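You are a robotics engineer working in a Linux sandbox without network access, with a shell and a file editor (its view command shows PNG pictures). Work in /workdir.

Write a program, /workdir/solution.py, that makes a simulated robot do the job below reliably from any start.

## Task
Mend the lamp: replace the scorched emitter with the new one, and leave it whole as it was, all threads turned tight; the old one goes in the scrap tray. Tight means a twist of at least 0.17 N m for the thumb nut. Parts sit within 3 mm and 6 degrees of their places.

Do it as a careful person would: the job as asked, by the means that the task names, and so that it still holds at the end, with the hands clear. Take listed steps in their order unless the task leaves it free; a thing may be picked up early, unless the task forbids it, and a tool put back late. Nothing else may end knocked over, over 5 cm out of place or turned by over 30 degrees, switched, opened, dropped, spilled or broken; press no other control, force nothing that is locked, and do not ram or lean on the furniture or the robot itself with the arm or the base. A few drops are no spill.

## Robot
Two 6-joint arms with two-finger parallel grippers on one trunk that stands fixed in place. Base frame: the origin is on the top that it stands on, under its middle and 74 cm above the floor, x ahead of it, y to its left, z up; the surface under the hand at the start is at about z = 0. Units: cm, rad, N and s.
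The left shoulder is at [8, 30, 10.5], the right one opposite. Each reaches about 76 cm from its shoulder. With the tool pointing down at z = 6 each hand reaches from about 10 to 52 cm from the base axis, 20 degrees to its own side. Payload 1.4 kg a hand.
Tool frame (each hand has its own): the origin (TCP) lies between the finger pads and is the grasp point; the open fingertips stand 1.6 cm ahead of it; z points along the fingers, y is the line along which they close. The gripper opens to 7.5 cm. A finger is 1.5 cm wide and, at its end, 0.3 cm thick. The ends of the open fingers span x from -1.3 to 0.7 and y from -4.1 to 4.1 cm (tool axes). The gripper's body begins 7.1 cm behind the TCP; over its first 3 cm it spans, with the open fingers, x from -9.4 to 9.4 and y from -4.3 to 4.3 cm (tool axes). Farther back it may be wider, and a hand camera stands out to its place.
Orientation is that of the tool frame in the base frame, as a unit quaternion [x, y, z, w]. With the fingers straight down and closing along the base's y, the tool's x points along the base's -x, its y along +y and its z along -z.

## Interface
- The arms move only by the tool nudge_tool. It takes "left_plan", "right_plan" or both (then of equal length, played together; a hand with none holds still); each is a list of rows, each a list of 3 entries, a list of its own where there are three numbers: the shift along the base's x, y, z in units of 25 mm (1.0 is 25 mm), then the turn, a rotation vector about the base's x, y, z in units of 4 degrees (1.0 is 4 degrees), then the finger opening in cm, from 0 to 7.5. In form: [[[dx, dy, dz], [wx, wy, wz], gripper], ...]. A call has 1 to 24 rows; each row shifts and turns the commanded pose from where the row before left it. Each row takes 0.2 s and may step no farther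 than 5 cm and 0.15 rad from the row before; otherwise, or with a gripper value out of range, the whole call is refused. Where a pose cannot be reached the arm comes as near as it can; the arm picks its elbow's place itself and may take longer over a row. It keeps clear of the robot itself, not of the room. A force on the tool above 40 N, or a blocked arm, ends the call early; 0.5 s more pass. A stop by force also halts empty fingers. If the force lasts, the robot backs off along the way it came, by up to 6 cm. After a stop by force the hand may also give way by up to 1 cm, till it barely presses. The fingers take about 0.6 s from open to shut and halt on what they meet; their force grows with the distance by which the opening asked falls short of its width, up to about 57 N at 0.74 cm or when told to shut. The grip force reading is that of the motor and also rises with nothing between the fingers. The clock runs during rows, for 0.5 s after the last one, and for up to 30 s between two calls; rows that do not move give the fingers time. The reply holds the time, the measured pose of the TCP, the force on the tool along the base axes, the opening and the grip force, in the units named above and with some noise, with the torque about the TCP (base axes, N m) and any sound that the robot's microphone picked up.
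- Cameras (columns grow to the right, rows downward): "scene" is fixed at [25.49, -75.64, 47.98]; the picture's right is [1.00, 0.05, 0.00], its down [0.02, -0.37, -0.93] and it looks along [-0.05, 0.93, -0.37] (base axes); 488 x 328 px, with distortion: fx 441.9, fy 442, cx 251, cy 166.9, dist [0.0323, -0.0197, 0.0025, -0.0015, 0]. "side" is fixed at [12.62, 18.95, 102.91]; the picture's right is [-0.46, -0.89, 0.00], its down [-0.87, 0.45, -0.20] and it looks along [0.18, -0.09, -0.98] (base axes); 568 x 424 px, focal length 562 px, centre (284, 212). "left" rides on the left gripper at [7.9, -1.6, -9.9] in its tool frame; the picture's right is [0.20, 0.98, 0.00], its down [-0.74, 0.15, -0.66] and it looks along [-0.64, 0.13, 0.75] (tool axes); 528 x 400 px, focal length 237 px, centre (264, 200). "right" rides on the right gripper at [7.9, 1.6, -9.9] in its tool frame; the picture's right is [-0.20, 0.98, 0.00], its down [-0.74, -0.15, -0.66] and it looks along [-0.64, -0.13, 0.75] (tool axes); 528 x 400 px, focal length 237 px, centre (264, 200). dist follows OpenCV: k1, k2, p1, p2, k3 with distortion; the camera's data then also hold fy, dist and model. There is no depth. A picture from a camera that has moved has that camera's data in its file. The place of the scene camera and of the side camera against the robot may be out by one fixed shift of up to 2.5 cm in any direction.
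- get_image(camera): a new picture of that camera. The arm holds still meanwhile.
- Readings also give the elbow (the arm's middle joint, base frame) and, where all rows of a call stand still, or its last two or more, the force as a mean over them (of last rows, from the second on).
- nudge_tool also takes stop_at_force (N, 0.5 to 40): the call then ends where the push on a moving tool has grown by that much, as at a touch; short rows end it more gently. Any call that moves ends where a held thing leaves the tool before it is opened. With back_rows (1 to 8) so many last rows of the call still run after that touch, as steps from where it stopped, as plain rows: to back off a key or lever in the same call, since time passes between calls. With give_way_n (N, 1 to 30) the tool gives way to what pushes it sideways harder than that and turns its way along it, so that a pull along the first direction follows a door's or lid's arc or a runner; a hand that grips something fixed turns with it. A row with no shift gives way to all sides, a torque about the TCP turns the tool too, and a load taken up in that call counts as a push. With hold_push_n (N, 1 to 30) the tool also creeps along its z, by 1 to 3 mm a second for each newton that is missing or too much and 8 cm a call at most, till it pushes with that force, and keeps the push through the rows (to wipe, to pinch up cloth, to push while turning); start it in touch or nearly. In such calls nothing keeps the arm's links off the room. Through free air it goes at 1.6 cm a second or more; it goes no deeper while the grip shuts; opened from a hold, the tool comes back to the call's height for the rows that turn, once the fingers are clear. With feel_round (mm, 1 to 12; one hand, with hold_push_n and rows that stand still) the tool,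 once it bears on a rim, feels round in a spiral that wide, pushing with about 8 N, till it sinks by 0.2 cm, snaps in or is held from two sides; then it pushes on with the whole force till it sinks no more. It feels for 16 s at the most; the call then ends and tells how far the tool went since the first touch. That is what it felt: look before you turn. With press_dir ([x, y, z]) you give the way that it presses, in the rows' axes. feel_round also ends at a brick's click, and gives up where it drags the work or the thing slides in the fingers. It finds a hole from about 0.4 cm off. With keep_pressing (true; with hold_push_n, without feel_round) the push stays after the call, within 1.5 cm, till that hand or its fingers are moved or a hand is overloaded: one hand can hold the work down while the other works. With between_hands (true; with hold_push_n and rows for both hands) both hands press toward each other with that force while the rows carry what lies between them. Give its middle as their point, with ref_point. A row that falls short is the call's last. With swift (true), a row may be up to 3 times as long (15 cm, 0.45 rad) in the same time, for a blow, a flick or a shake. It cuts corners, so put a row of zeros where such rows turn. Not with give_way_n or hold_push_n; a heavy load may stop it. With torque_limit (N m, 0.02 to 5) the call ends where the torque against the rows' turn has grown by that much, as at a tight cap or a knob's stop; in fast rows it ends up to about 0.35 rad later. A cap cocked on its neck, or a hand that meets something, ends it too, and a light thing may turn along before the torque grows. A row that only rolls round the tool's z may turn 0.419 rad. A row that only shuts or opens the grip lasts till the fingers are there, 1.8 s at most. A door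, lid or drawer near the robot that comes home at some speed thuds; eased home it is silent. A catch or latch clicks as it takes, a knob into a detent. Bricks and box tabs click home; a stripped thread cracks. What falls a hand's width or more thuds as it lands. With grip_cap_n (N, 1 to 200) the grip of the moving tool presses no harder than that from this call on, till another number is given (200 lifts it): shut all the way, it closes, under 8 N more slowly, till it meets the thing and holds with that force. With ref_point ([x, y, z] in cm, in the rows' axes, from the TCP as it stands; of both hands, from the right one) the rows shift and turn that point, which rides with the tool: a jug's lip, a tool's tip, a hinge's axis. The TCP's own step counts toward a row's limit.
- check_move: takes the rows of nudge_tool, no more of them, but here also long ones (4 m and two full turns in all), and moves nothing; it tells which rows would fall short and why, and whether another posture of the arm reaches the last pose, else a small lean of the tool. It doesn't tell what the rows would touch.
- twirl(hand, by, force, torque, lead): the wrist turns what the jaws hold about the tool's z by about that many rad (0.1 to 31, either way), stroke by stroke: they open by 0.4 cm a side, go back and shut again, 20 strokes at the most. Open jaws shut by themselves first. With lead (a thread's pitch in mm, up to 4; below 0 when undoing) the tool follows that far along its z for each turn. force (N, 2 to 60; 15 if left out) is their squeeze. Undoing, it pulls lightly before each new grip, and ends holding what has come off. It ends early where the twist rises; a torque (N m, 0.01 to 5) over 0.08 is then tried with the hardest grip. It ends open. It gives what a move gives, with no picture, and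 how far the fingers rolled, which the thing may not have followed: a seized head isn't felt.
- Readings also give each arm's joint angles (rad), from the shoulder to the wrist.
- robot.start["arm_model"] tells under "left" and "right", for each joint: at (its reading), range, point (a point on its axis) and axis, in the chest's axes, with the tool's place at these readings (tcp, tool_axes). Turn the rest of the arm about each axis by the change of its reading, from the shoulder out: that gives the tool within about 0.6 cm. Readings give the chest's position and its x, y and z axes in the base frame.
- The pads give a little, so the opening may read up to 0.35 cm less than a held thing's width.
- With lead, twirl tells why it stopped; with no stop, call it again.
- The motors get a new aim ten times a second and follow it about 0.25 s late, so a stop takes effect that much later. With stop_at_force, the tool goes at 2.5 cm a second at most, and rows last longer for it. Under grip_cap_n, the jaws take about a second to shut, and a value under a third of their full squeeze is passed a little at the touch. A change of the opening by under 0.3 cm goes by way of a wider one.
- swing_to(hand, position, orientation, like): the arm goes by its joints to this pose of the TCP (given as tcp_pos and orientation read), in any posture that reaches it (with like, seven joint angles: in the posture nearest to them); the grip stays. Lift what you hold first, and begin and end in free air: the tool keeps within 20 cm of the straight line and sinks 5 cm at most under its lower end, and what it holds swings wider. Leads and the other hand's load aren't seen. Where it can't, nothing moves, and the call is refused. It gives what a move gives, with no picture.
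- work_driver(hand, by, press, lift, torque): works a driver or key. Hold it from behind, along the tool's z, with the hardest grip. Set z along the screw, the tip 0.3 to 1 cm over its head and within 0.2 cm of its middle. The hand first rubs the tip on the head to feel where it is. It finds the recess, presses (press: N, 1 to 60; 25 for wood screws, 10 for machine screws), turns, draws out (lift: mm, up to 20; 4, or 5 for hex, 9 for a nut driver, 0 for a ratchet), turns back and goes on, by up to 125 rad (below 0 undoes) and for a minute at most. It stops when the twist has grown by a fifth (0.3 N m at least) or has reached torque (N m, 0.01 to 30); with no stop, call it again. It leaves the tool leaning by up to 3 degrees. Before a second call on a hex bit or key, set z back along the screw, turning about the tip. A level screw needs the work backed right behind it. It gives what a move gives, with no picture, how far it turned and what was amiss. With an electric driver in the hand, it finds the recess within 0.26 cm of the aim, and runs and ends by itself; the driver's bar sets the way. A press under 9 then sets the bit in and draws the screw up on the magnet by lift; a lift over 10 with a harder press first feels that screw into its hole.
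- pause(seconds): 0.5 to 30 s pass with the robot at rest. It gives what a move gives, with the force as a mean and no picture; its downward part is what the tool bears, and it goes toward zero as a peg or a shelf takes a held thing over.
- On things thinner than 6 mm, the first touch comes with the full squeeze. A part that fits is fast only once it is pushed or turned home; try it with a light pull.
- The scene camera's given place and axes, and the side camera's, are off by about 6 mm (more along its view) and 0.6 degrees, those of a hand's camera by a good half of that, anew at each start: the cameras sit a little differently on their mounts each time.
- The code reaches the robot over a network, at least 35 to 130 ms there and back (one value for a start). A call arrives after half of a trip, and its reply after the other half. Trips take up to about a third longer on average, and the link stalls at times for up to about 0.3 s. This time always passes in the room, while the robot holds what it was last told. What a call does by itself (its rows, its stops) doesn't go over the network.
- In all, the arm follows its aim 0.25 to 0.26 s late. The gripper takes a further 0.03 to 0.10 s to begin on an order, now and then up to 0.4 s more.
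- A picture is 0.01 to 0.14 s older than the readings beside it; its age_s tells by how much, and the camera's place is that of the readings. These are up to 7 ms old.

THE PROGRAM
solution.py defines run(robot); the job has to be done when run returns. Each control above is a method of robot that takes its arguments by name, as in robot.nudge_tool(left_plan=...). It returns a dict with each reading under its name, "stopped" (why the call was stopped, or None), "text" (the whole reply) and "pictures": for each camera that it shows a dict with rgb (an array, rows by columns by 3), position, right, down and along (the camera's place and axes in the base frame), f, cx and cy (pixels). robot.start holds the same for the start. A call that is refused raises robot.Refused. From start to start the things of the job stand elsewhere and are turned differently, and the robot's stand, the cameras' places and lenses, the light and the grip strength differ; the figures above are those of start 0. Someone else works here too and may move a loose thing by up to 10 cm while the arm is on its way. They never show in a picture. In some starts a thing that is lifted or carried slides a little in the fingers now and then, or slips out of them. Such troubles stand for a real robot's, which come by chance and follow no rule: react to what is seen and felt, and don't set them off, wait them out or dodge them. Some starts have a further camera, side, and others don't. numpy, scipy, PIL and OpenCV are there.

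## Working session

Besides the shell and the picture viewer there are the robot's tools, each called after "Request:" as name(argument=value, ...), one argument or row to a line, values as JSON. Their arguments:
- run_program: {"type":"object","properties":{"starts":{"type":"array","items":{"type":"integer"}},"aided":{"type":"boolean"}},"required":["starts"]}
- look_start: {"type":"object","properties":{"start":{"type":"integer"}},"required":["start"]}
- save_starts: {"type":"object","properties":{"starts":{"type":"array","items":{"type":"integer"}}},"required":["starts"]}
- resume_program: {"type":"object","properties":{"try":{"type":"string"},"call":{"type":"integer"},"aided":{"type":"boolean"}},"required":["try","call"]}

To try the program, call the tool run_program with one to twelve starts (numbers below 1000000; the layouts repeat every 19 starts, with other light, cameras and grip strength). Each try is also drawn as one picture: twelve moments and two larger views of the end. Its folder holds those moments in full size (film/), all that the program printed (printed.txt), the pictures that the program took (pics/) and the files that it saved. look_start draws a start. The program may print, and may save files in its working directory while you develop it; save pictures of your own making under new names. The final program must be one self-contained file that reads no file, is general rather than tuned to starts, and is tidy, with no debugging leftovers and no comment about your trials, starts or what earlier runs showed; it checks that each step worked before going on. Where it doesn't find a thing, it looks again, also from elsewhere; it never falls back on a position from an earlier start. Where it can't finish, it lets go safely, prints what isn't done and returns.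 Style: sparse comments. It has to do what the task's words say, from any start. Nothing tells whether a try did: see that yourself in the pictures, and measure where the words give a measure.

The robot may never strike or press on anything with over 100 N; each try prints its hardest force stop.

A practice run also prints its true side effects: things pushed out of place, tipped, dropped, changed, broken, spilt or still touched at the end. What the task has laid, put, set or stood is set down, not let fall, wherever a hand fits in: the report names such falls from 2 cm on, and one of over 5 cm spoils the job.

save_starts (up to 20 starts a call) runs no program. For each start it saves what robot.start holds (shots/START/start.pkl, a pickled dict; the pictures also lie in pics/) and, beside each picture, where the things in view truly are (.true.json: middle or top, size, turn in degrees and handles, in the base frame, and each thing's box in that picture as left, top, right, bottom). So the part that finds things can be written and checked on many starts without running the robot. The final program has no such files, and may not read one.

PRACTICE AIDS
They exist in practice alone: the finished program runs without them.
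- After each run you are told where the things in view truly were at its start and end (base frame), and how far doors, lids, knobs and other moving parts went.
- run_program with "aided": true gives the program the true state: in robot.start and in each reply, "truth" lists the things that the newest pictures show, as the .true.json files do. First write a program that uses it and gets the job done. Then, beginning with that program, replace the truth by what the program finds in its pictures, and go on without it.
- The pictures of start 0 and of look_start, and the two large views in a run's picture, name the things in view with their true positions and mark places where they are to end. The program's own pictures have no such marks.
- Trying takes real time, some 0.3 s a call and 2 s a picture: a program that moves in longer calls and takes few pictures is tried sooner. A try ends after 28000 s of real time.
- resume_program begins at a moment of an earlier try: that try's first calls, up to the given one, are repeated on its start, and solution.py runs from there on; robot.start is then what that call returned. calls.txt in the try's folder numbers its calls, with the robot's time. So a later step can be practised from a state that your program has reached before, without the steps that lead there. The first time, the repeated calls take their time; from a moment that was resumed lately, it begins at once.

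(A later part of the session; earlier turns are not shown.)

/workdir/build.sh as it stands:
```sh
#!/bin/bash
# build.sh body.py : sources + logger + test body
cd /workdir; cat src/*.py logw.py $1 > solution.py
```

View /workdir/pics/o.png

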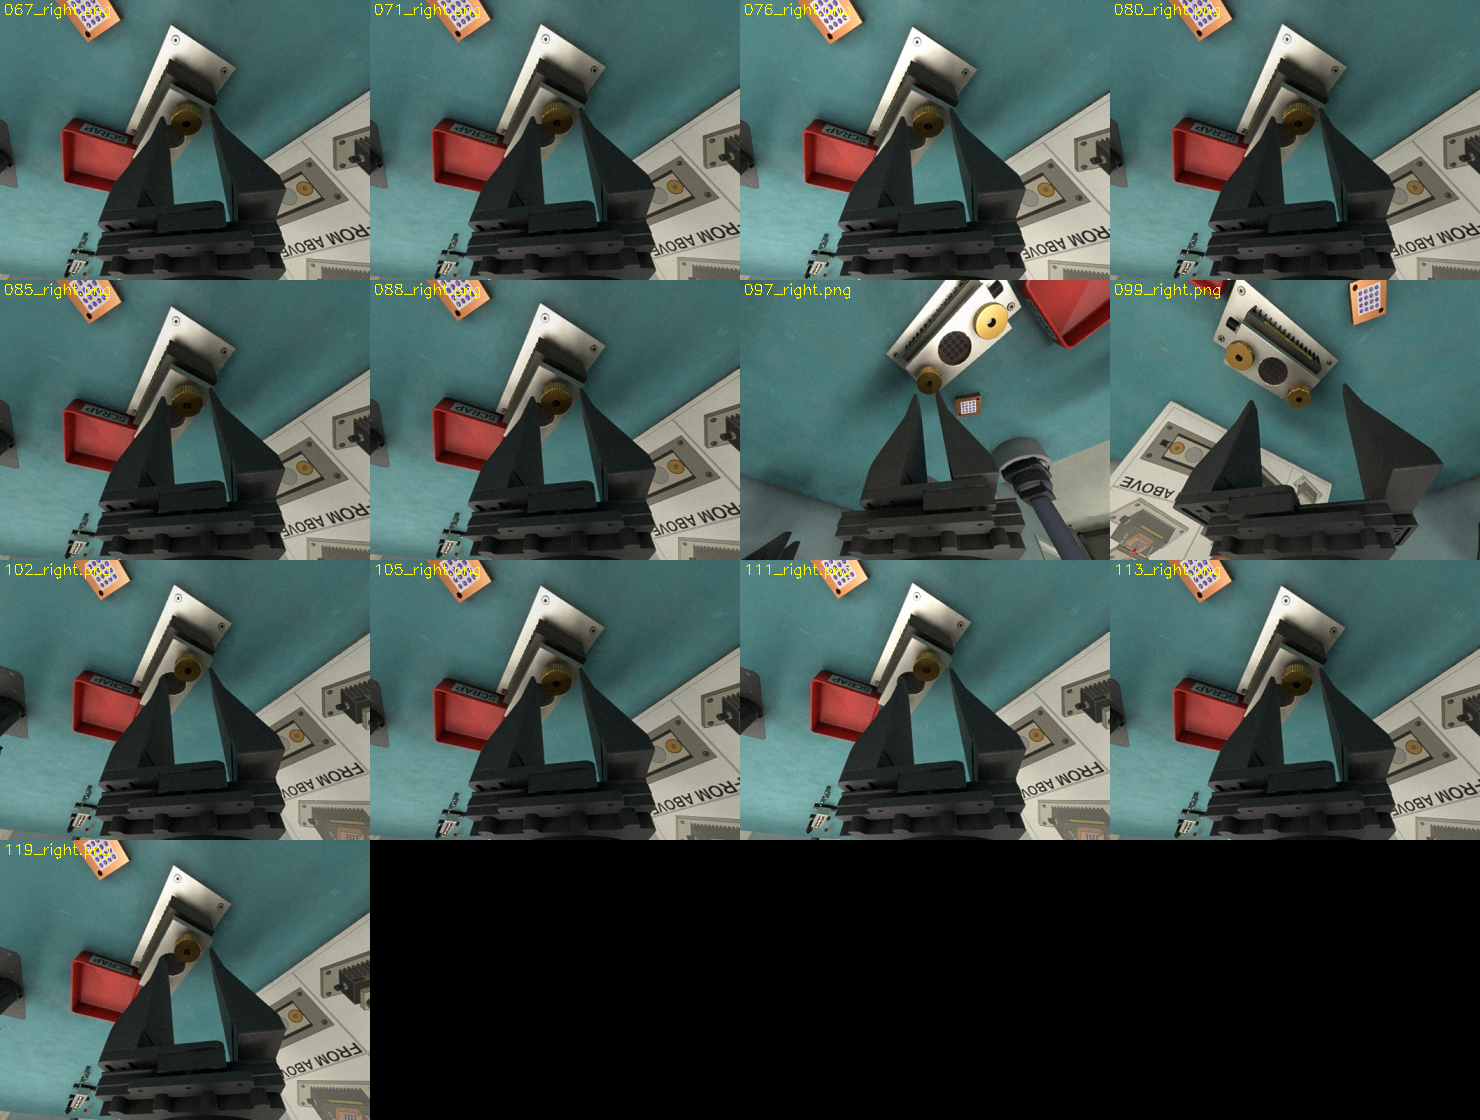

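```bash
cd /workdir && cat src/d_arm.py src/f_hand.py; sed -n 274,402p src/g_job.py
```

```text
# ---------------------------------------------------------------- one arm

JOINTS = [0, 1, 3, 4, 5, 6]
DOWN = pose(R=np.diag([-1.0, 1.0, -1.0]))
# A joint rests under a command of SAG from its angle, and trails a moving command by DRAG.
SAG = np.array([0, -0.004, -0.002, -0.001, 0, 0])
DRAG = np.array([0.007, 0.019, 0.0165, 0.0135, 0.014, 0.013])
# A command held for one row moves a joint by KICK_GAIN times what it has beyond KICK.
KICK = np.array([0.014, 0.032, 0.026, 0.022, 0.020, 0.019])
KICK_GAIN = np.array([0.3, 0.65, 0.7, 0.38, 0.38, 0.42])


class Trouble(Exception):
    pass


def downward(p, heading, lean=0.0):
    """The fingers point down, the camera looks toward the heading; lean swings the fingertips that way."""
    return flat(*p, heading) @ pose(R=rot(-lean * Y)) @ DOWN


def heading_of(T):
    return np.arctan2(-T[0, 1], T[1, 1])


class Arm:
    """Joint-wise control through the tool's rows, so that each joint's friction can be allowed for."""

    def __init__(self, robot, name):
        self.robot, self.name = robot, name
        self.side = 1 if name == 'left' else -1
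        model, chest = robot.start['arm_model'][name], np.array(robot.start['chest position'])
        self.zero, self.limits = np.array(model['at'])[JOINTS], np.array(model['range'])[JOINTS]
        self.points, self.axes = np.array(model['point'])[JOINTS] + chest, unit(np.array(model['axis'])[JOINTS])
        self.home = pose(model['tcp'] + chest, Rotation.from_matrix(np.array(model['tool_axes']).T).as_matrix())
        self.foot = self.points[0, :2]
        self.bias = np.zeros(6)
        self.kick = {1: KICK.copy(), -1: KICK.copy()}
        self.read(robot.start)
        self.sent, self.opening = self.forward(self.q), min(self.gap, 7.5)
        self.mount = inv(Picture(robot.start['pictures'][name]).told) @ self.sent

    def read(self, reply):
        self.reply = reply
        self.q = np.array(reply[self.name + '_joint angles'])[JOINTS]
        self.gap = reply[self.name + '_finger_gap']
        return reply

    def chain(self, q):
        R, t, axes, points = np.eye(3), np.zeros(3), np.empty((6, 3)), np.empty((6, 3))
        for i in range(6):
            axes[i], points[i] = R @ self.axes[i], R @ self.points[i] + t
            R = R @ rot(self.axes[i] * (q[i] - self.zero[i]))
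            t = points[i] - R @ self.points[i]
        return pose(t, R) @ self.home, axes, points

    def forward(self, q):
        return self.chain(q)[0]

    def jacobian(self, q, point=(0, 0, 0)):
        T, axes, points = self.chain(q)
        return T, np.vstack([np.cross(axes, apply(T, point) - points).T, axes.T])

    def tool(self):
        return self.forward(self.q + self.bias)

    def bearing(self, p):
        return np.arctan2(p[1] - self.foot[1], p[0] - self.foot[0])

    def solve(self, T, seed=None):
        """The joint readings at which the tool truly has this pose, or None."""
        if seed is None:
            bearing = self.bearing(apply(T, apply(inv(self.home), self.points[5])))
            q = self.zero.copy()
            q[0] = bearing * np.sign(self.axes[0, 2])
            q[5] = wrap(heading_of(T) - bearing) * np.sign(self.axes[5, 2])
        else:
            q = seed + self.bias
        for _ in range(20):
            now, J = self.jacobian(q)
            miss = np.r_[T[:3, 3] - now[:3, 3], cv2.Rodrigues(T[:3, :3] @ now[:3, :3].T)[0].ravel()]
            if abs(miss).max() < 1e-4:
                return q - self.bias
            change = np.linalg.solve(J.T @ J + 1e-9 * np.eye(6), J.T @ miss)
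            q = q + change / max(1, abs(change).max() / 0.4)
        return None

    def room(self, q):
        """How far the joints are from their ends and the elbow from straight."""
        if q is None:
            return -1.0
        return min((q - self.limits[:, 0]).min(), (self.limits[:, 1] - q).min(), (q[2] - 0.3) / 2)

    def folded(self, q):
        """Whether the wrist or the hand's camera comes too near the upper arm."""
        T, _, points = self.chain(q)
        camera, upper_arm = apply(T, inv(self.mount)[:3, 3]) - points[1], unit(points[2] - points[1])
        return q[2] > 2.55 or norm(camera - max(camera @ upper_arm, 0) * upper_arm) < 6.5

    def load(self, q):
        """Each joint's friction against its usual one: the shoulder's grows with the reach."""
        return np.array([1, max(norm(self.chain(q)[2][5, :2] - self.foot), 20) / 31.5, 1, 1, 1, 1])

    def send(self, commands, opening=None, **options):
        """Plays joint commands, one a row, after the fingers have gone to the opening."""
        rows, stride = [], 3 if options.get('swift') else 1
        if opening is not None:
            self.opening = float(np.clip(opening, 0, 7.5))
            rows.append([[0, 0, 0], [0, 0, 0], self.opening])
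        for q in commands:
            T = self.forward(np.clip(q + SAG, self.limits[:, 0] + 0.02, self.limits[:, 1] - 0.02))
            shift, turn = T[:3, 3] - self.sent[:3, 3], rotvec(T[:3, :3] @ self.sent[:3, :3].T)
            n = 1 + int(max(norm(shift) / 4.9, norm(turn) / 0.148) / stride)
            # The robot keeps its command to a tenth of a millimetre.
            shift = (shift / n).round(2)
            rows += [[(shift / 2.5).tolist(), (turn / DEG / 4 / n).tolist(), float(self.opening)]] * n
            self.sent = pose(self.sent[:3, 3] + n * shift, T[:3, :3])
        for i in range(0, len(rows), 24):
            try:
                reply = self.read(self.robot.nudge_tool(**{self.name + '_plan': rows[i:i + 24]}, **options))
                stop = reply['stopped'] or ('out of reach' in reply['text'] and 'the arm fell short')
            except self.robot.Refused as refusal:
                stop = f'a move was refused ({refusal})'
            if stop:
                self.relax()
                return {**self.reply, 'stopped': stop}
        return self.reply

    def relax(self):
        """Puts the command where the arm stands."""
        self.sent = self.forward(self.q + SAG)
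        orientation = Rotation.from_matrix(self.sent[:3, :3]).as_quat()
        with contextlib.suppress(self.robot.Refused):
            self.read(self.robot.swing_to(hand=self.name, position=self.sent[:3, 3].tolist(),
                                          orientation=orientation.tolist(), like=np.insert(self.q, 2, 0).tolist()))

    def fingers(self, opening, **options):
        return self.send([], opening, **options)

    def follow(self, path, rest=2, **options):
        commands, lead = [], np.zeros(6)
        for before, q in zip([self.q] + path, path):
            lead = np.clip(lead + (q - before) / 0.005, -1, 1)
            commands.append(q + DRAG * self.load(q) * lead)
        return self.send(commands + commands[-1:] * rest, **options)

    def between(self, A, B, pace=3.0):
        """Poses from A to B, round the arm's foot."""
        def spread(T):
            bearing, heading = self.bearing(T[:3, 3]), heading_of(T)
            lean = rotvec(rot(-heading * Z) @ (T @ DOWN)[:3, :3])
            return np.r_[bearing, norm(T[:2, 3] - self.foot), T[2, 3], bearing + wrap(heading - bearing), lean]
        a, b = spread(A), spread(B)
        n = 1 + int(max(norm(B[:3, 3] - A[:3, 3]) / pace, norm(b[3:] - a[3:]) / 0.13))
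        return [flat(*(self.foot + v[1] * toward(v[0])), v[2], v[3]) @ pose(R=rot(v[4:])) @ DOWN
                for v in np.linspace(a, b, n + 1)[1:]]

    def move(self, *stops, pace=3.0, **options):
        path, q = [], self.q
        for A, B in zip((self.tool(),) + stops, stops):
            for T in self.between(A, B, pace):
                q = self.solve(T, q)
                if q is None:
                    raise Trouble('a pose is out of reach')
                path.append(q)
        return self.follow(path, **options)

    def hop(self, change):
        """Moves each joint by a small angle: far ones by a held command, near ones by a short kick."""
        start, way, load = self.q, np.sign(change), self.load(self.q)
        far = abs(change) > np.array([0.007, 0.014, 0.014, 0.012, 0.012, 0.012])
        held = np.where(far, change + way * (DRAG * load + 0.002), 0)
        kick = np.where(far, held, way * load * np.where(way > 0, self.kick[1], self.kick[-1]) + change / KICK_GAIN)
        self.send([start + held] * (3 if far.any() else 1) + [start + kick, start + change])
        short = (start + change - self.q) * way / KICK_GAIN
        for i in np.flatnonzero((way != 0) & ~far):
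            table = self.kick[int(way[i])]
            table[i] = np.clip(table[i] + 0.3 * np.clip(short[i], -0.012, 0.012), 0.55 * KICK[i], 1.8 * KICK[i])

    def correct(self, T, point=(0, 0, 0), height=0.15, lean=0.9 * DEG):
        """One hop toward T. The wrist, which takes finer steps, alone places the point if height and lean allow."""
        now, J = self.jacobian(self.q + self.bias, point)
        miss = np.r_[apply(T, point) - apply(now, point), rotvec(T[:3, :3] @ now[:3, :3].T)]
        change = np.r_[0, 0, 0, np.linalg.solve(J[[0, 1, 5], 3:], miss[[0, 1, 5]])]
        left = miss - J @ change
        if abs(left[2]) > height or norm(left[3:5]) > lean:
            change = np.linalg.solve(J, miss)
        self.hop(np.where(abs(change) > (0.0015, 0.002, 0.002, 0.0008, 0.001, 0.003), change, 0))


# ---------------------------------------------------------------- a hand that sees

class Hand(Arm):
    """The joint readings are off by a bias, which pictures of things of known pose reveal."""

    def __init__(self, robot, name, bench):
        super().__init__(robot, name)
        self.bench, self.held = bench, None
        self.told_mount, self.finger_shots = self.mount, []
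        self.usual_bias = np.zeros(6)
        self.study_fingers(robot.start['pictures'][name])

    def study_fingers(self, data):
        self.finger_shots.append((Picture(data), self.gap))
        self.mount = find_mount(self.finger_shots, self.told_mount, self.side).T

    def send(self, commands, opening=None, **options):
        reply = super().send(commands, opening, **options)
        if self.held:
            part, part.pose = self.held, self.tool() @ inv(self.held.grip)
            if self.gap < self.opening + 0.2 or 'left the tool' in (reply['stopped'] or ''):
                self.held, part.lost = None, True
                raise Trouble(f'the {part.name} slipped out')
        if reply['stopped']:
            raise Trouble(reply['stopped'])
        return reply

    def look(self, study=False):
        data = self.robot.get_image(camera=self.name)['pictures'][self.name]
        if study:
            self.study_fingers(data)
        self.bias = self.usual_bias
        view = View(data, self.mount, self.gap, self.q, self.tool())
        if self.held:
            self.check_grip(view)
        return view

    def hold(self, part, grip):
        """grip is the tool's pose in the part's frame. A nut, being round, is taken to face as the hand does."""
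        self.held, part.grip = part, flat(0, 0, 0, -heading_of(grip)) @ grip if part.model is NUT else grip
        part.pose, part.mounted, part.settled = self.tool() @ inv(part.grip), False, False
        part.mirages, part.fumbles = [], []

    def check_grip(self, view):
        """Measures where the held part sits in the fingers."""
        part, prior = self.held, self.mount @ inv(self.held.grip)
        others = self.bench.others(view, part)
        first = fit = view.locate(part.model, prior, springs(0.3, 0.04), others)

        def merit(one):
            return view.merit(part.model, one, others) + 6 * (one is first)
        if fit.support < 0.55 or view.likeness(part.model, fit.T, others)[0] < 0.65:
            slides = RANDOM.normal(size=(4000, 6)) * (0.6, 0.1, 0.6, 0.04, 0.4, 0.04)
            middle = inv(part.grip) @ pose(part.model.middle)
            turns = Rotation.from_rotvec(slides[:, 3:]).as_matrix()
            guesses = self.tool() @ poses(middle[:3, 3] + slides[:, :3], turns @ middle[:3, :3])
            fits = [view.refine(part.model, T, T, springs(0.3, 0.04), others)
                    for T in view.climb(part.model, guesses, LOOSE / 2)]
            fit = max([first] + [one for one in fits if one.score > first.score], key=merit)
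        if part.model is NUT and view.clutter(NUT, fit.T, others) > 0.3:
            fit = max(fit, view.locate(NUT, part.twins(prior)[0], springs(0.3, 0.04), others), key=merit)
        self.hold(part, inv(fit.T) @ self.mount)

    def anchor(self, T):
        """Takes the bias under which the tool has the pose T."""
        q = self.solve(T, self.q)
        if q is not None:
            self.bias = self.bias + q - self.q
        if self.held:
            self.held.pose = self.tool() @ inv(self.held.grip)

    def look_at_lamp(self):
        bench, view = self.bench, self.look()
        model, mounted = BODY, [thing for thing in bench.known() if thing.mounted]
        for thing in mounted:
            model = model.plus(thing.model, inv(bench.lamp.pose) @ thing.pose)
        fit = view.locate(model, view.world @ bench.lamp.pose, springs(0.15, (0.002, 0.002, 0.004)),
                          bench.others(view, bench.lamp, *mounted))
        LOG('lamp', round(fit.support, 2), round(fit.count), twist_of(inv(view.world @ bench.lamp.pose) @ fit.T) / (1, 1, 1, DEG, DEG, DEG))
        if fit.support < 0.4:
            raise Trouble('the lamp is out of sight')
        self.anchor(bench.lamp.pose @ inv(fit.T) @ self.mount)
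        view.world = self.mount @ inv(self.tool())
        return view

    def calibrate(self, sightings, lamp):
        """Fits the bias and the lamp's pose to (joint readings, fit of the lamp) pairs."""
        floor = np.linalg.inv(springs(0.04, 0.003))
        weights = [np.linalg.cholesky(np.linalg.inv(4 * fit.cov + floor)).T for _, fit in sightings]

        def misses(x):
            return np.concatenate([x[:6] / 0.05] + [
                weight @ twist_of(inv(fit.T) @ self.mount @ inv(self.forward(q + x[:6])) @ flat(x[6], x[7], 0, x[8]))
                for (q, fit), weight in zip(sightings, weights)])
        x = least_squares(misses, np.r_[self.usual_bias, lamp[:2, 3], yaw_of(lamp)], loss='soft_l1', x_scale='jac').x
        self.bias = self.usual_bias = x[:6]
        LOG('calibrate', x[:6] / DEG, x[6:], abs(misses(x)[6:]).reshape(-1, 6).max(axis=1))
        return flat(x[6], x[7], 0, x[8])

    def post(self, inward, radius, height, lean=0.0):
        bearing = -self.side * inward
        return downward((*(self.foot + radius * toward(bearing)), height), bearing, lean)

    def facing(self, place, turn, back, height, lean=0.0):
        heading = self.bearing(place) + turn
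        return downward((*(place[:2] - back * toward(heading)), height), heading, lean)

    def reaches(self, *places):
        return all(self.room(q) > 0.06 and not self.folded(q) for q in map(self.solve, places))

    def slack(self, T, opening, *but):
        """By how much the gripper clears everything, less an allowance that grows from the fingertips back."""
        points = gripper_points(opening)
        return (self.bench.clearance(apply(T, points), *but) - np.minimum(0.12 + 0.1 * (TIP - points[:, 2]), 0.6)).min()

    def eased(self, T):
        """T turned as far as the wrist's range calls for, or None."""
        S = T
        for _ in range(8):
            q = self.solve(S)
            if q is None or norm(twist_of(inv(T) @ S)) > 0.32:
                break
            if self.room(q) > 0.02:
                return S
            S = pose(T[:3, 3], self.forward(np.clip(q, *(self.limits + (0.05, -0.05)).T) + self.bias)[:3, :3])
        return None

    def route(self, stops, opening):
        """Poses through the stops, each raised as far as it takes to pass over things, or None."""
        points = gripper_points(max(opening, self.gap))
        if self.held:
            load = np.vstack([self.held.model.outline, self.held.model.specks[::3, :3]])
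            points = np.vstack([points, apply(inv(self.held.grip), load)])

        def clear(T, lift):
            return self.bench.clearance(apply(raised(T, lift), points), self.held) > 1.6
        points = points[clear(stops[0], 12)]
        line = stops[:1] + [T for A, B in zip(stops, stops[1:]) for T in self.between(A, B, 2.5)]
        heights = [T[2, 3] + next((lift for lift in np.arange(0, 16, 0.4) if clear(T, lift).all()), 99) for T in line]
        path = [self.eased(raised(T, max(heights[max(i - 1, 0):i + 2]) - T[2, 3])) for i, T in enumerate(line)]
        return None if any(T is None for T in path) else path

    def way_to(self, goal, opening):
        start = self.tool()
        detours = [[]]
        for radius, ends in itertools.product((None, 22, 30), ([goal], [start], [start, goal])):
            detours.append([self.post(-self.side * self.bearing(T[:3, 3]), radius or norm(T[:2, 3] - self.foot), 12)
                            for T in ends])
        detours += [[self.post(inward, 28, 12)] for inward in (0.5, 0)]
        return next(filter(None, (self.route([start, *stops, goal], opening) for stops in detours)), None)

    def travel(self, goal, opening=None):
        path = self.way_to(goal, opening or 0)
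        if not path:
            raise Trouble('there is no clear way')
        self.move(*path, goal, opening=opening)

    def look_from(self, goal):
        """A view from the goal or from as near above it as is free, or None."""
        opening = None if self.held else 7.5
        path = self.way_to(goal, opening or 0)
        if not path or self.folded(self.solve(path[-1])):
            return None
        self.move(*path, opening=opening)
        return self.look()

    def park(self):
        self.move(self.post(-0.45, 22, 15))
                    part.pose, part.settled, part.fumbles = pose(stroke) @ part.pose, False, []
                    self.find(part)
                return True
        return False

    def pick(self, part):
        hand, planned = self.hand, None
        if part.lost:
            self.find(part)
        for attempt in range(16):
            fresh = planned is None or apart(planned, part.pose) > 0.8 + 0.08 * attempt
            if fresh:
                planned, choice = None, self.choose_grip(part)
                if (not choice or len(part.fumbles) > 2) and self.shove(part):
                    continue
                if not choice and self.bench.venture(part):
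                    continue
                if not choice:
                    break
                planned, (grip, width, opening) = part.pose, choice
            hover = self.above(part, part.pose @ grip)
            miss = twist_of(pose(-TIP * Z) @ inv(hand.tool()) @ hover @ pose(TIP * Z))
            if norm(miss[:3]) > 1.2 or norm(miss[3:]) > 0.15 or hand.opening != opening:
                # Till the hand has got there, the grip counts as one that failed.
                part.fumbles.append(planned @ grip)
                hand.travel(hover, opening)
                part.fumbles.pop()
            elif norm(miss[:2]) > 0.15 + 0.02 * attempt or norm(miss[3:]) > 0.035 + 0.004 * attempt or attempt == 0:
                hand.correct(hover, TIP * Z, 0.3, 1.3 * DEG)
            else:
                hand.move(part.pose @ grip, pace=0.6)
                if self.close_on(part, grip, width):
                    return
                part.fumbles, planned = part.fumbles + [planned @ grip], None
                continue
            if not self.sight(part, twins=fresh and attempt < 4):
                part.fumbles, planned = part.fumbles + [planned @ grip], None
        part.lost = True
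        part.mirages.append(part.middle())
        raise Trouble(f'the {part.name} could not be gripped')

    def straddle(self, part, grip):
        """Whether the part shows between the open fingers, which are then put right."""
        hand, expected = self.hand, part.middle()
        for _ in range(3):
            view = hand.look()
            # Metal loses its colour in the hand's shadow.
            view.colours[WARM] = view.colours[OPAQUE]
            fit = self.bench.track(part, view)
            if not fit or norm(part.middle() - expected) > 0.6:
                return False
            hand.anchor(part.pose @ inv(fit.T) @ hand.mount)
            LOG('at', twist_of(inv(part.pose @ grip) @ hand.tool()) / (1, 1, 1, DEG, DEG, DEG))
            size = (abs(apply(inv(hand.tool()) @ part.pose @ grip, TIP * Z) - TIP * Z) / (0.2, 0.35, 0.13)).max()
            if size > 1:
                hand.correct(part.pose @ grip, TIP * Z, 0.1)
            if size < 2:
                break
        return True

    def close_on(self, part, grip, width):
        hand = self.hand
        back, opening = self.above(part, hand.tool(), 2), hand.opening
        if self.straddle(part, grip):
            part.settled = False
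            hand.fingers(max(width - 0.9, 0))
            LOG('closed', hand.gap, width)
            if hand.gap < hand.opening + 0.2 and abs(grip[2, 1]) > 0.15 and part.model is not NUT:
                # Squeezed by its edges, a tilted part rears up till the fingers have its faces.
                turn = rot(swing(Z, grip[:3, 1] * np.sign(grip[2, 1])))
                foot, part.pose = part.span()[0], part.pose @ pose(part.model.middle, turn) @ pose(-part.model.middle)
                part.pose, width = raised(part.pose, foot - part.span()[0]), np.ptp(part.model.outline[:, 2])
                hand.fingers(width - 0.9)
                LOG('SAYS reared', hand.gap, width)
            if part.model in EMITTERS and min(width, hand.gap) > 3 and (hand.gap > 3.75) != (width > 3.75):
                # The fingers tell an emitter's length from its width better than the picture does.
                part.pose, width = part.pose @ flat(0, 0, 0, np.pi / 2), 7.6 - width
            if abs(hand.gap - width + 0.1) < 0.3:
                hand.hold(part, inv(part.pose) @ hand.tool())
                return True
            hand.fingers(opening)
        hand.move(back, pace=1)
        self.sight(part, twins=True)
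        return False

    def lift(self, height):
        hand, part = self.hand, self.hand.held
        q, before = hand.q, hand.tool()
        for more in (0, 0.6):
            hand.move(raised(before, height + more), pace=0.5)
            if not part or hand.tool()[2, 3] > before[2, 3] + height - 0.9:
                return
        hand.send([q])
        hand.held = None
        raise Trouble(f'the {part.name} is stuck')

    def back_off(self):
        """After a mishap: frees the fingers of anything that they are not meant to hold, and rises."""
        hand = self.hand
        if not hand.held and hand.gap > hand.opening + 0.2:
            hand.fingers(min(hand.gap + 1.2, 7.5))
        self.lift(np.clip(13 - hand.tool()[2, 3], 0, 3))

    def let_go(self):
        hand, part = self.hand, self.hand.held
        hand.send([hand.q])
        hand.held = None
        roomy = (more for more in (1.3, 0.9) if hand.slack(raised(hand.tool(), 0.5), hand.gap + more, part) > 0)
        hand.move(self.above(part, hand.tool(), 1.8), opening=hand.gap + next(roomy, 0.6), pace=0.8)

    def held_squarely(self):
        part = self.hand.held
        tips = apply(part.grip, TIP * Z)
        if part.model is NUT:
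            return tilt_of(part.grip) > np.pi - 0.12 and norm(tips[:2]) < 0.6 and -0.2 < tips[2] < 1.1
        return tilt_of(part.grip) > np.pi - 0.25 and abs(part.grip[0, 1]) > 0.9 and tips[2] > -0.1 and abs(tips[1]) < 3

    # ------------------------------------------------------------ setting down

    def attitudes(self, any_side):
        """(cost, the tool's turn at heading zero) with which the held part comes to rest. Upright is cheapest."""
        part = self.hand.held
        slants = [(0, leeway) for leeway in (0, 0.09, 0.18, 0.3, 0.45, 0.8, 1.0)] + [(0.25, 0.3), (0.45, 0.5)]
        # A part that is held by its faces can only be tipped onto one of them. One on edge must not topple.
        most_flat = 1.0 if abs(part.grip[2, 1]) > 0.8 else 0.5
        most_on_edge = 0.5 if any_side else 0 if part.model is FRAME else 0.2
        for up, (lean, leeway) in itertools.product((Z, X, -X, Y, -Y, -Z), slants):
            R = downward((0, 0, 0), 0, lean)[:3, :3]
            turn = swing(R @ part.grip[:3, :3].T @ up, Z)
```

```bash
cd /workdir && cp solution.py final_046.py && cat logw.py lg.sh && ./build.sh /dev/null
```

```text
import zlib
class Logged:
    n=0;t=0
    def __init__(s,r):
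        s._r=r;s.start=r.start;s.Refused=r.Refused;s.f=open('log.pkl','wb');s._w('start',{},r.start)
    def _w(s,n,k,o):
        import pickle
        o=dict(o);o['pictures']={c:{**p,'rgb':cv2.imencode('.png',p['rgb'])[1].tobytes()} for c,p in o.get('pictures',{}).items()}
        o['state']=_state()
        pickle.dump((n,k,o),s.f);s.f.flush()
    def __getattr__(s,n):
        def f(**k):
            o=getattr(s._r,n)(**k);s._w(n,k,o);Logged.n+=1;Logged.t=o.get('time_s',Logged.t)
            if n!='get_image' and extra(o)[1:]: LOG('SAYS',extra(o)[1:])
            if Logged.t>LIMIT: raise KeyboardInterrupt('too long')
            return o
        return f
_out=[];_hands=[];LIMIT=2500
def _state():
    if not _hands: return None
    b=_hands[0].bench
    return dict(things=[(t.pose,t.grip,t.lost) for t in b.things],hands={h.name:(h.mount,h.usual_bias,h.bias,b.things.index(h.held) if h.held else None,h.opening) for h in _hands},bare=np.packbits(b.bare),fences=zlib.compress(b.fences.astype(np.uint8).tobytes()),flags=[(t.mounted,t.settled) for t in b.things],seen=np.packbits(b.seen))
def P(*x):
    if not _out: _out.append(open('out.txt','w'));np.set_printoptions(precision=2,suppress=True,linewidth=200,legacy='1.25')
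    print(*x,file=_out[0],flush=True)
def LOG(*x): P(Logged.n,round(Logged.t),*x)
def WHY():
    import sys,traceback
    e=sys.exc_info()[1]
    return e if isinstance(e,Trouble) else 'BUG '+traceback.format_exc()
def extra(o): return [l for l in o['text'].split('\n') if not l.startswith(('left_','right_','chest','head pan','stops so','left joints','right joints'))]
_init=Hand.__init__
def _init2(s,*a):
    _init(s,*a);_hands.append(s)
Hand.__init__=_init2
_run=run
def run(robot):
    import traceback,time
    try: _run(Logged(robot))
    except BaseException: P(traceback.format_exc());print('FAILED',traceback.format_exc()[-150:])
    P('cpu',time.process_time())
#!/bin/bash
awk -v a=$2 -v b=$3 '$1>=a && $1<=b && $3!="judge" && $3!="taken"' runs/$1/out.txt | sed 's/window frame//;s/scorched emitter//;s/new emitter//' | cut -d' ' -f1,3- | tr -s ' ' | cut -c1-${4:-150}
```

Request:
run_program(
  starts=[6014],
  aided=true,
)

```text
start 6014: the program ran to its end; ended at 814 s after 427 calls; force stops 0; side effects: none; picture: runs/047_start6014/film.png
truly, at the start (base frame, cm): new emitter middle [18.1, -0.6, 0.6], turned 56.0 degrees; window frame middle [28.8, -5.5, 6.7], turned -90.0 degrees; thumb nut middle [28.8, -2.1, 7.9], turned -90.0 degrees; thumb nut middle [28.8, -8.9, 7.9], turned -90.0 degrees; scorched emitter middle [28.8, -5.5, 5.6], turned -90.0 degrees; lamp scrap top [23.1, -20.2, 0.4], turned -175.0 degrees; scrap tray middle [23.1, -20.2, 1.5], turned -175.0 degrees; leaflet middle [58.1, 4.6, 13.3], turned -95.0 degrees; dosing tip middle [35.8, -60.3, 2.6], turned -90.0 degrees; tip board middle [35.8, -64.5, 0.9], turned -90.0 degrees; check valve middle [25.8, -69.5, 1.5], turned -90.0 degrees
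truly, at the end (base frame, cm): new emitter middle [28.8, -5.5, 5.6], turned 90.0 degrees; window frame middle [28.8, -5.5, 6.7], turned -90.0 degrees; thumb nut middle [28.8, -2.1, 7.9], turned 66.0 degrees; thumb nut middle [28.8, -8.9, 7.9], turned 67.0 degrees; scorched emitter middle [23.0, -20.3, 1.0], turned -102.0 degrees; lamp scrap top [23.1, -20.2, 0.4], turned -175.0 degrees; scrap tray middle [23.1, -20.2, 1.5], turned -175.0 degrees; check valve middle [25.8, -59.5, 1.5], turned -90.0 degrees; dosing tip middle [35.8, -60.3, 2.6], turned -90.0 degrees; check valve middle [26.4, -64.5, 1.5], turned -90.0 degrees; tip board middle [35.8, -64.5, 0.9], turned -90.0 degrees; check valve middle [25.8, -69.5, 1.5], turned -90.0 degrees
The lamp is mended.
```

```bash
cd /workdir && ./lg.sh 047_start6014 25 82 170 | grep -v ' lamp ' ; cat > solution.py <<'E'
def run(robot):
    r = robot.start
    print('\n'.join(l for l in r['text'].split('\n') if not l.startswith(('left', 'chest'))))
    print(r['stopped'])
    r = robot.get_image(camera='right')
    print([t for t in r.get('truth', []) if 'nut' in str(t)])
E
```

```text
27 nut 0.0 0.04 [ 0.26 -0.1 -2.42 0.19 0.35 -0.24]
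30 nut 0.0 0.03 [-0.17 0.05 -0.01 -0.04 -0.12 0.16]
31 turn 1.7 twist 0.08 gap 2.23 [3.3, 1.2, 1.5]
32 turn -1.7 twist 0.04 gap 3.71 [3.4, 2.6, 1.3]
33 nut 0.054 0.077 [ 0.29 -0.05 0.06 -0.03 0.11 -0.57]
35 turn 1.7 twist 0.09 gap 2.29 [2.0, 2.5, 0.0]
36 turn -1.7 twist 0.04 gap 3.68 [3.0, 3.1, 1.1]
37 nut 0.108 0.133 [-0.11 0.04 -0.18 -0.32 -0.33 0.09]
39 turn 1.7 twist 0.1 gap 2.23 [2.1, 1.8, 1.4]
40 turn -1.7 twist 0.07 gap 3.74 [2.5, 3.3, 2.4]
41 nut 0.162 0.186 [-0.01 -0.04 -0.17 0.04 0.11 -0.04]
42 turn 1.7 twist 0.09 gap 2.26 [1.6, 1.6, 0.4]
43 turn -1.7 twist 0.02 gap 3.65 [3.0, 2.7, 1.7]
44 nut 0.216 0.245 [-0.1 -0.05 0.03 0.09 -0.1 -0.12]
45 turn 1.7 twist 0.09 gap 2.29 [3.3, 2.3, 1.6]
46 turn -1.7 twist 0.06 gap 3.68 [3.1, 3.8, 1.2]
47 nut 0.271 0.289 [-0.14 0.03 -0.16 -0.22 -0.31 -0.05]
49 turn 1.7 twist 0.05 gap 2.23 [1.7, 1.9, 1.6]
50 turn -1.7 twist 0.04 gap 3.71 [3.6, 3.2, 0.4]
51 nut 0.325 0.349 [-0.09 -0.03 0.1 0.2 -0.27 -0.01]
52 turn 1.7 twist 0.08 gap 2.29 [2.7, 2.7, 1.6]
53 turn -1.7 twist 0.03 gap 3.68 [2.9, 3.2, 1.6]
54 nut 0.379 0.402 [-0.18 -0.06 -0.2 -0.26 -0.23 -0.04]
56 turn 1.7 twist 0.09 gap 2.23 [2.7, 2.5, 1.3]
57 turn -1.7 twist 0.09 gap 3.74 [3.3, 2.3, 1.3]
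58 nut 0.433 0.458 [ 0.04 -0.05 -0.09 -0.07 0.04 -0.06]
59 turn 1.7 twist 0.07 gap 2.26 [2.0, 2.1, 1.6]
60 turn -1.7 twist 0.05 gap 3.77 [2.5, 3.9, 1.4]
61 nut 0.487 0.516 [-0.1 -0.1 -0.1 -0.11 -0.25 0.23]
62 turn 1.7 twist 0.09 gap 2.26 [2.0, 2.4, 1.6]
63 turn -1.7 twist 0.03 gap 3.68 [2.2, 2.5, 0.8]
64 nut 0.541 0.57 [-0.11 0.02 -0.17 -0.22 -0.3 0.02]
66 turn 1.7 twist 0.07 gap 2.23 [1.2, 2.6, 1.3]
67 turn -1.7 twist 0.05 gap 3.74 [4.0, 3.9, 2.0]
68 nut 0.595 0.615 [-0.16 -0.02 0. -0.24 -0.34 0.05]
69 turn 1.7 twist 0.03 gap 2.29 [3.0, 3.1, 1.9]
70 pull 1.01 [-0.7, -1.6, -2.8]
71 aside thumb nut [ 36. -20. 0.]
74 down -0.04 0.5
77 STEP take off the second thumb nut
80 nut 0.0 0.064 [-0.09 -0.1 -2.53 -0.37 0.09 0.34]
```

Request:
resume_program(
  try="046_start6014",
  call=71,
  aided=true,
)

```text
start 6014: the program ran to its end; ended at 190 s after 1 calls; force stops 0; side effects: lamp nut0 is still touched; picture: runs/048_start6014/film.png
truly, at the start (base frame, cm): new emitter middle [18.1, -0.6, 0.6], turned 56.0 degrees; window frame middle [28.8, -5.5, 6.7], turned -90.0 degrees; thumb nut middle [28.8, -2.1, 7.9], turned -90.0 degrees; thumb nut middle [28.8, -8.9, 7.9], turned -90.0 degrees; scorched emitter middle [28.8, -5.5, 5.6], turned -90.0 degrees; lamp scrap top [23.1, -20.2, 0.4], turned -175.0 degrees; scrap tray middle [23.1, -20.2, 1.5], turned -175.0 degrees; leaflet middle [58.1, 4.6, 13.3], turned -95.0 degrees; dosing tip middle [35.8, -60.3, 2.6], turned -90.0 degrees; tip board middle [35.8, -64.5, 0.9], turned -90.0 degrees; check valve middle [25.8, -69.5, 1.5], turned -90.0 degrees
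truly, at the end (base frame, cm): new emitter middle [18.1, -0.6, 0.6], turned 56.0 degrees; window frame middle [28.8, -5.5, 6.7], turned -90.0 degrees; thumb nut middle [28.8, -2.1, 8.6], turned 56.0 degrees; thumb nut middle [28.8, -8.9, 7.9], turned -90.0 degrees; scorched emitter middle [28.8, -5.5, 5.6], turned -90.0 degrees; lamp scrap top [23.1, -20.2, 0.4], turned -175.0 degrees; scrap tray middle [23.1, -20.2, 1.5], turned -175.0 degrees; leaflet middle [58.1, 4.6, 13.3], turned -95.0 degrees
time_s: 190.3
right_tcp_pos: [28.71, -3.52, 9.38]
right_orientation: [0.942, -0.335, -0.02, 0.021]
right_force: [2.1, 1.8, 1.7]
right_mean force: [2.26, 3.95, 0.6]
right_torque: [0.06, -0.04, -0.05]
right_finger_gap: 2.29
right_grasp_force: 50.0
right_joint angles: [0.974, 0.351, 0.0, 1.532, 1.309, 1.541, -1.484]
right_elbow: [12.19, -20.81, 35.31]
right joints allow a turn about the tool's z of: [3.665, -0.524]
None
[{'name': 'thumb nut', 'centre': [28.8, -2.1, 8.6], 'size': [2.4, 2.4, 1.5], 'yaw': 56.0, 'tilt': 0, 'foot_top_z': [7.8, 9.3]}, {'name': 'thumb nut', 'centre': [28.8, -8.9, 7.9], 'size': [2.4, 2.4, 1.5], 'yaw': -90.0, 'tilt': 0, 'foot_top_z': [7.2, 8.7]}]
```

Request:
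resume_program(
  try="046_start6014",
  call=72,
  aided=true,
)

```text
start 6014: the program ran to its end; ended at 192 s after 1 calls; force stops 0; side effects: lamp nut0 is still touched; picture: runs/049_start6014/film.png
truly, at the start (base frame, cm): new emitter middle [18.1, -0.6, 0.6], turned 56.0 degrees; window frame middle [28.8, -5.5, 6.7], turned -90.0 degrees; thumb nut middle [28.8, -2.1, 7.9], turned -90.0 degrees; thumb nut middle [28.8, -8.9, 7.9], turned -90.0 degrees; scorched emitter middle [28.8, -5.5, 5.6], turned -90.0 degrees; lamp scrap top [23.1, -20.2, 0.4], turned -175.0 degrees; scrap tray middle [23.1, -20.2, 1.5], turned -175.0 degrees; leaflet middle [58.1, 4.6, 13.3], turned -95.0 degrees; dosing tip middle [35.8, -60.3, 2.6], turned -90.0 degrees; tip board middle [35.8, -64.5, 0.9], turned -90.0 degrees; check valve middle [25.8, -69.5, 1.5], turned -90.0 degrees
truly, at the end (base frame, cm): new emitter middle [18.1, -0.6, 0.6], turned 56.0 degrees; window frame middle [28.8, -5.5, 6.7], turned -90.0 degrees; thumb nut middle [28.9, -2.0, 9.6], turned 56.0 degrees; thumb nut middle [28.8, -8.9, 7.9], turned -90.0 degrees; scorched emitter middle [28.8, -5.5, 5.6], turned -90.0 degrees; lamp scrap top [23.1, -20.2, 0.4], turned -175.0 degrees; scrap tray middle [23.1, -20.2, 1.5], turned -175.0 degrees; leaflet middle [58.1, 4.6, 13.3], turned -95.0 degrees
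time_s: 191.9
right_tcp_pos: [28.72, -3.51, 10.45]
right_orientation: [0.942, -0.335, -0.021, 0.021]
right_force: [-0.6, -3.4, -2.3]
right_mean force: [-0.64, -1.64, -3.1]
right_torque: [0.07, -0.03, 0.01]
right_finger_gap: 2.29
right_grasp_force: 50.0
right_joint angles: [0.974, 0.351, 0.0, 1.489, 1.354, 1.539, -1.485]
right_elbow: [12.19, -20.81, 35.31]
right joints allow a turn about the tool's z of: [3.665, -0.524]
None
[{'name': 'thumb nut', 'centre': [28.9, -2.0, 9.6], 'size': [2.4, 2.4, 1.5], 'yaw': 56.0, 'tilt': 0, 'foot_top_z': [8.9, 10.4]}, {'name': 'thumb nut', 'centre': [28.8, -8.9, 7.9], 'size': [2.4, 2.4, 1.5], 'yaw': -90.0, 'tilt': 0, 'foot_top_z': [7.2, 8.7]}]
```

Request:
resume_program(
  try="046_start6014",
  call=84,
  aided=true,
)

```text
start 6014: the program ran to its end; ended at 224 s after 1 calls; force stops 0; side effects: none; picture: runs/050_start6014/film.png
truly, at the start (base frame, cm): new emitter middle [18.1, -0.6, 0.6], turned 56.0 degrees; window frame middle [28.8, -5.5, 6.7], turned -90.0 degrees; thumb nut middle [28.8, -2.1, 7.9], turned -90.0 degrees; thumb nut middle [28.8, -8.9, 7.9], turned -90.0 degrees; scorched emitter middle [28.8, -5.5, 5.6], turned -90.0 degrees; lamp scrap top [23.1, -20.2, 0.4], turned -175.0 degrees; scrap tray middle [23.1, -20.2, 1.5], turned -175.0 degrees; leaflet middle [58.1, 4.6, 13.3], turned -95.0 degrees; dosing tip middle [35.8, -60.3, 2.6], turned -90.0 degrees; tip board middle [35.8, -64.5, 0.9], turned -90.0 degrees; check valve middle [25.8, -69.5, 1.5], turned -90.0 degrees
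truly, at the end (base frame, cm): new emitter middle [18.1, -0.6, 0.6], turned 56.0 degrees; window frame middle [28.8, -5.5, 6.7], turned -90.0 degrees; thumb nut middle [30.6, 9.1, 0.8], turned 167.0 degrees; thumb nut middle [28.8, -8.9, 7.9], turned -90.0 degrees; scorched emitter middle [28.8, -5.5, 5.6], turned -90.0 degrees; lamp scrap top [23.1, -20.2, 0.4], turned -175.0 degrees; scrap tray middle [23.1, -20.2, 1.5], turned -175.0 degrees; leaflet middle [58.1, 4.6, 13.3], turned -95.0 degrees
time_s: 224.1
right_tcp_pos: [28.61, -3.5, 9.3]
right_orientation: [0.942, -0.334, -0.025, 0.02]
right_force: [3.5, 2.2, 1.8]
right_mean force: [3.34, 3.72, 0.89]
right_torque: [-0.02, 0.02, -0.05]
right_finger_gap: 1.48
right_grasp_force: 0.1
right_joint angles: [0.972, 0.351, 0.0, 1.534, 1.309, 1.531, -1.491]
right_elbow: [12.19, -20.91, 35.31]
right joints allow a turn about the tool's z of: [3.665, -0.524]
None
[{'name': 'thumb nut', 'centre': [30.6, 9.1, 0.8], 'size': [2.4, 2.4, 1.5], 'yaw': 167.0, 'tilt': 180, 'foot_top_z': [0.0, 1.5]}, {'name': 'thumb nut', 'centre': [28.8, -8.9, 7.9], 'size': [2.4, 2.4, 1.5], 'yaw': -90.0, 'tilt': 0, 'foot_top_z': [7.2, 8.7]}]
```

Request:
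resume_program(
  try="046_start6014",
  call=73,
  aided=true,
)

```text
start 6014: the program ran to its end; ended at 194 s after 1 calls; force stops 0; side effects: lamp nut0 is still touched; picture: runs/051_start6014/film.png
truly, at the start (base frame, cm): new emitter middle [18.1, -0.6, 0.6], turned 56.0 degrees; window frame middle [28.8, -5.5, 6.7], turned -90.0 degrees; thumb nut middle [28.8, -2.1, 7.9], turned -90.0 degrees; thumb nut middle [28.8, -8.9, 7.9], turned -90.0 degrees; scorched emitter middle [28.8, -5.5, 5.6], turned -90.0 degrees; lamp scrap top [23.1, -20.2, 0.4], turned -175.0 degrees; scrap tray middle [23.1, -20.2, 1.5], turned -175.0 degrees; leaflet middle [58.1, 4.6, 13.3], turned -95.0 degrees; dosing tip middle [35.8, -60.3, 2.6], turned -90.0 degrees; tip board middle [35.8, -64.5, 0.9], turned -90.0 degrees; check valve middle [25.8, -69.5, 1.5], turned -90.0 degrees
truly, at the end (base frame, cm): new emitter middle [18.1, -0.6, 0.6], turned 56.0 degrees; window frame middle [28.8, -5.5, 6.7], turned -90.0 degrees; thumb nut middle [28.9, -2.0, 10.5], turned 56.0 degrees; thumb nut middle [28.8, -8.9, 7.9], turned -90.0 degrees; scorched emitter middle [28.8, -5.5, 5.6], turned -90.0 degrees; lamp scrap top [23.1, -20.2, 0.4], turned -175.0 degrees; scrap tray middle [23.1, -20.2, 1.5], turned -175.0 degrees; leaflet middle [58.1, 4.6, 13.3], turned -95.0 degrees
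time_s: 193.5
right_tcp_pos: [28.68, -3.52, 11.33]
right_orientation: [0.942, -0.335, -0.021, 0.022]
right_force: [-1.1, -4.3, -2.3]
right_mean force: [-1.18, -2.59, -3.14]
right_torque: [0.07, -0.02, 0.0]
right_finger_gap: 2.29
right_grasp_force: 50.0
right_joint angles: [0.974, 0.353, 0.0, 1.454, 1.391, 1.541, -1.485]
right_elbow: [12.19, -20.81, 35.31]
right joints allow a turn about the tool's z of: [3.665, -0.524]
None
[{'name': 'thumb nut', 'centre': [28.9, -2.0, 10.5], 'size': [2.4, 2.4, 1.5], 'yaw': 56.0, 'tilt': 0, 'foot_top_z': [9.8, 11.3]}, {'name': 'thumb nut', 'centre': [28.8, -8.9, 7.9], 'size': [2.4, 2.4, 1.5], 'yaw': -90.0, 'tilt': 0, 'foot_top_z': [7.2, 8.7]}]
```

```bash
cd /workdir && python3 - <<'E'
import cv2,numpy as np
ims=[]
for n in (85,88,105,111,113,121,129,137,144,154,162,171):
    im=cv2.imread(f'runs/046_start6014/pics/{n:03d}_right.png')[115:225,210:330]
    im=cv2.resize(im,None,fx=3,fy=3,interpolation=cv2.INTER_CUBIC);im=np.clip(im*1.6,0,255).astype(np.uint8);cv2.putText(im,str(n),(3,14),0,.5,(0,255,255),1);ims.append(im)
cv2.imwrite('pics/o.png',np.vstack([np.hstack(ims[i:i+4]) for i in range(0,12,4)]))
E
ls runs/046_start6014/film
```

```text
00_0s.png
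01_22s.png
02_44s.png
03_81s.png
04_103s.png
05_128s.png
06_157s.png
07_186s.png
08_232s.png
09_260s.png
10_308s.png
11_349s.png
```

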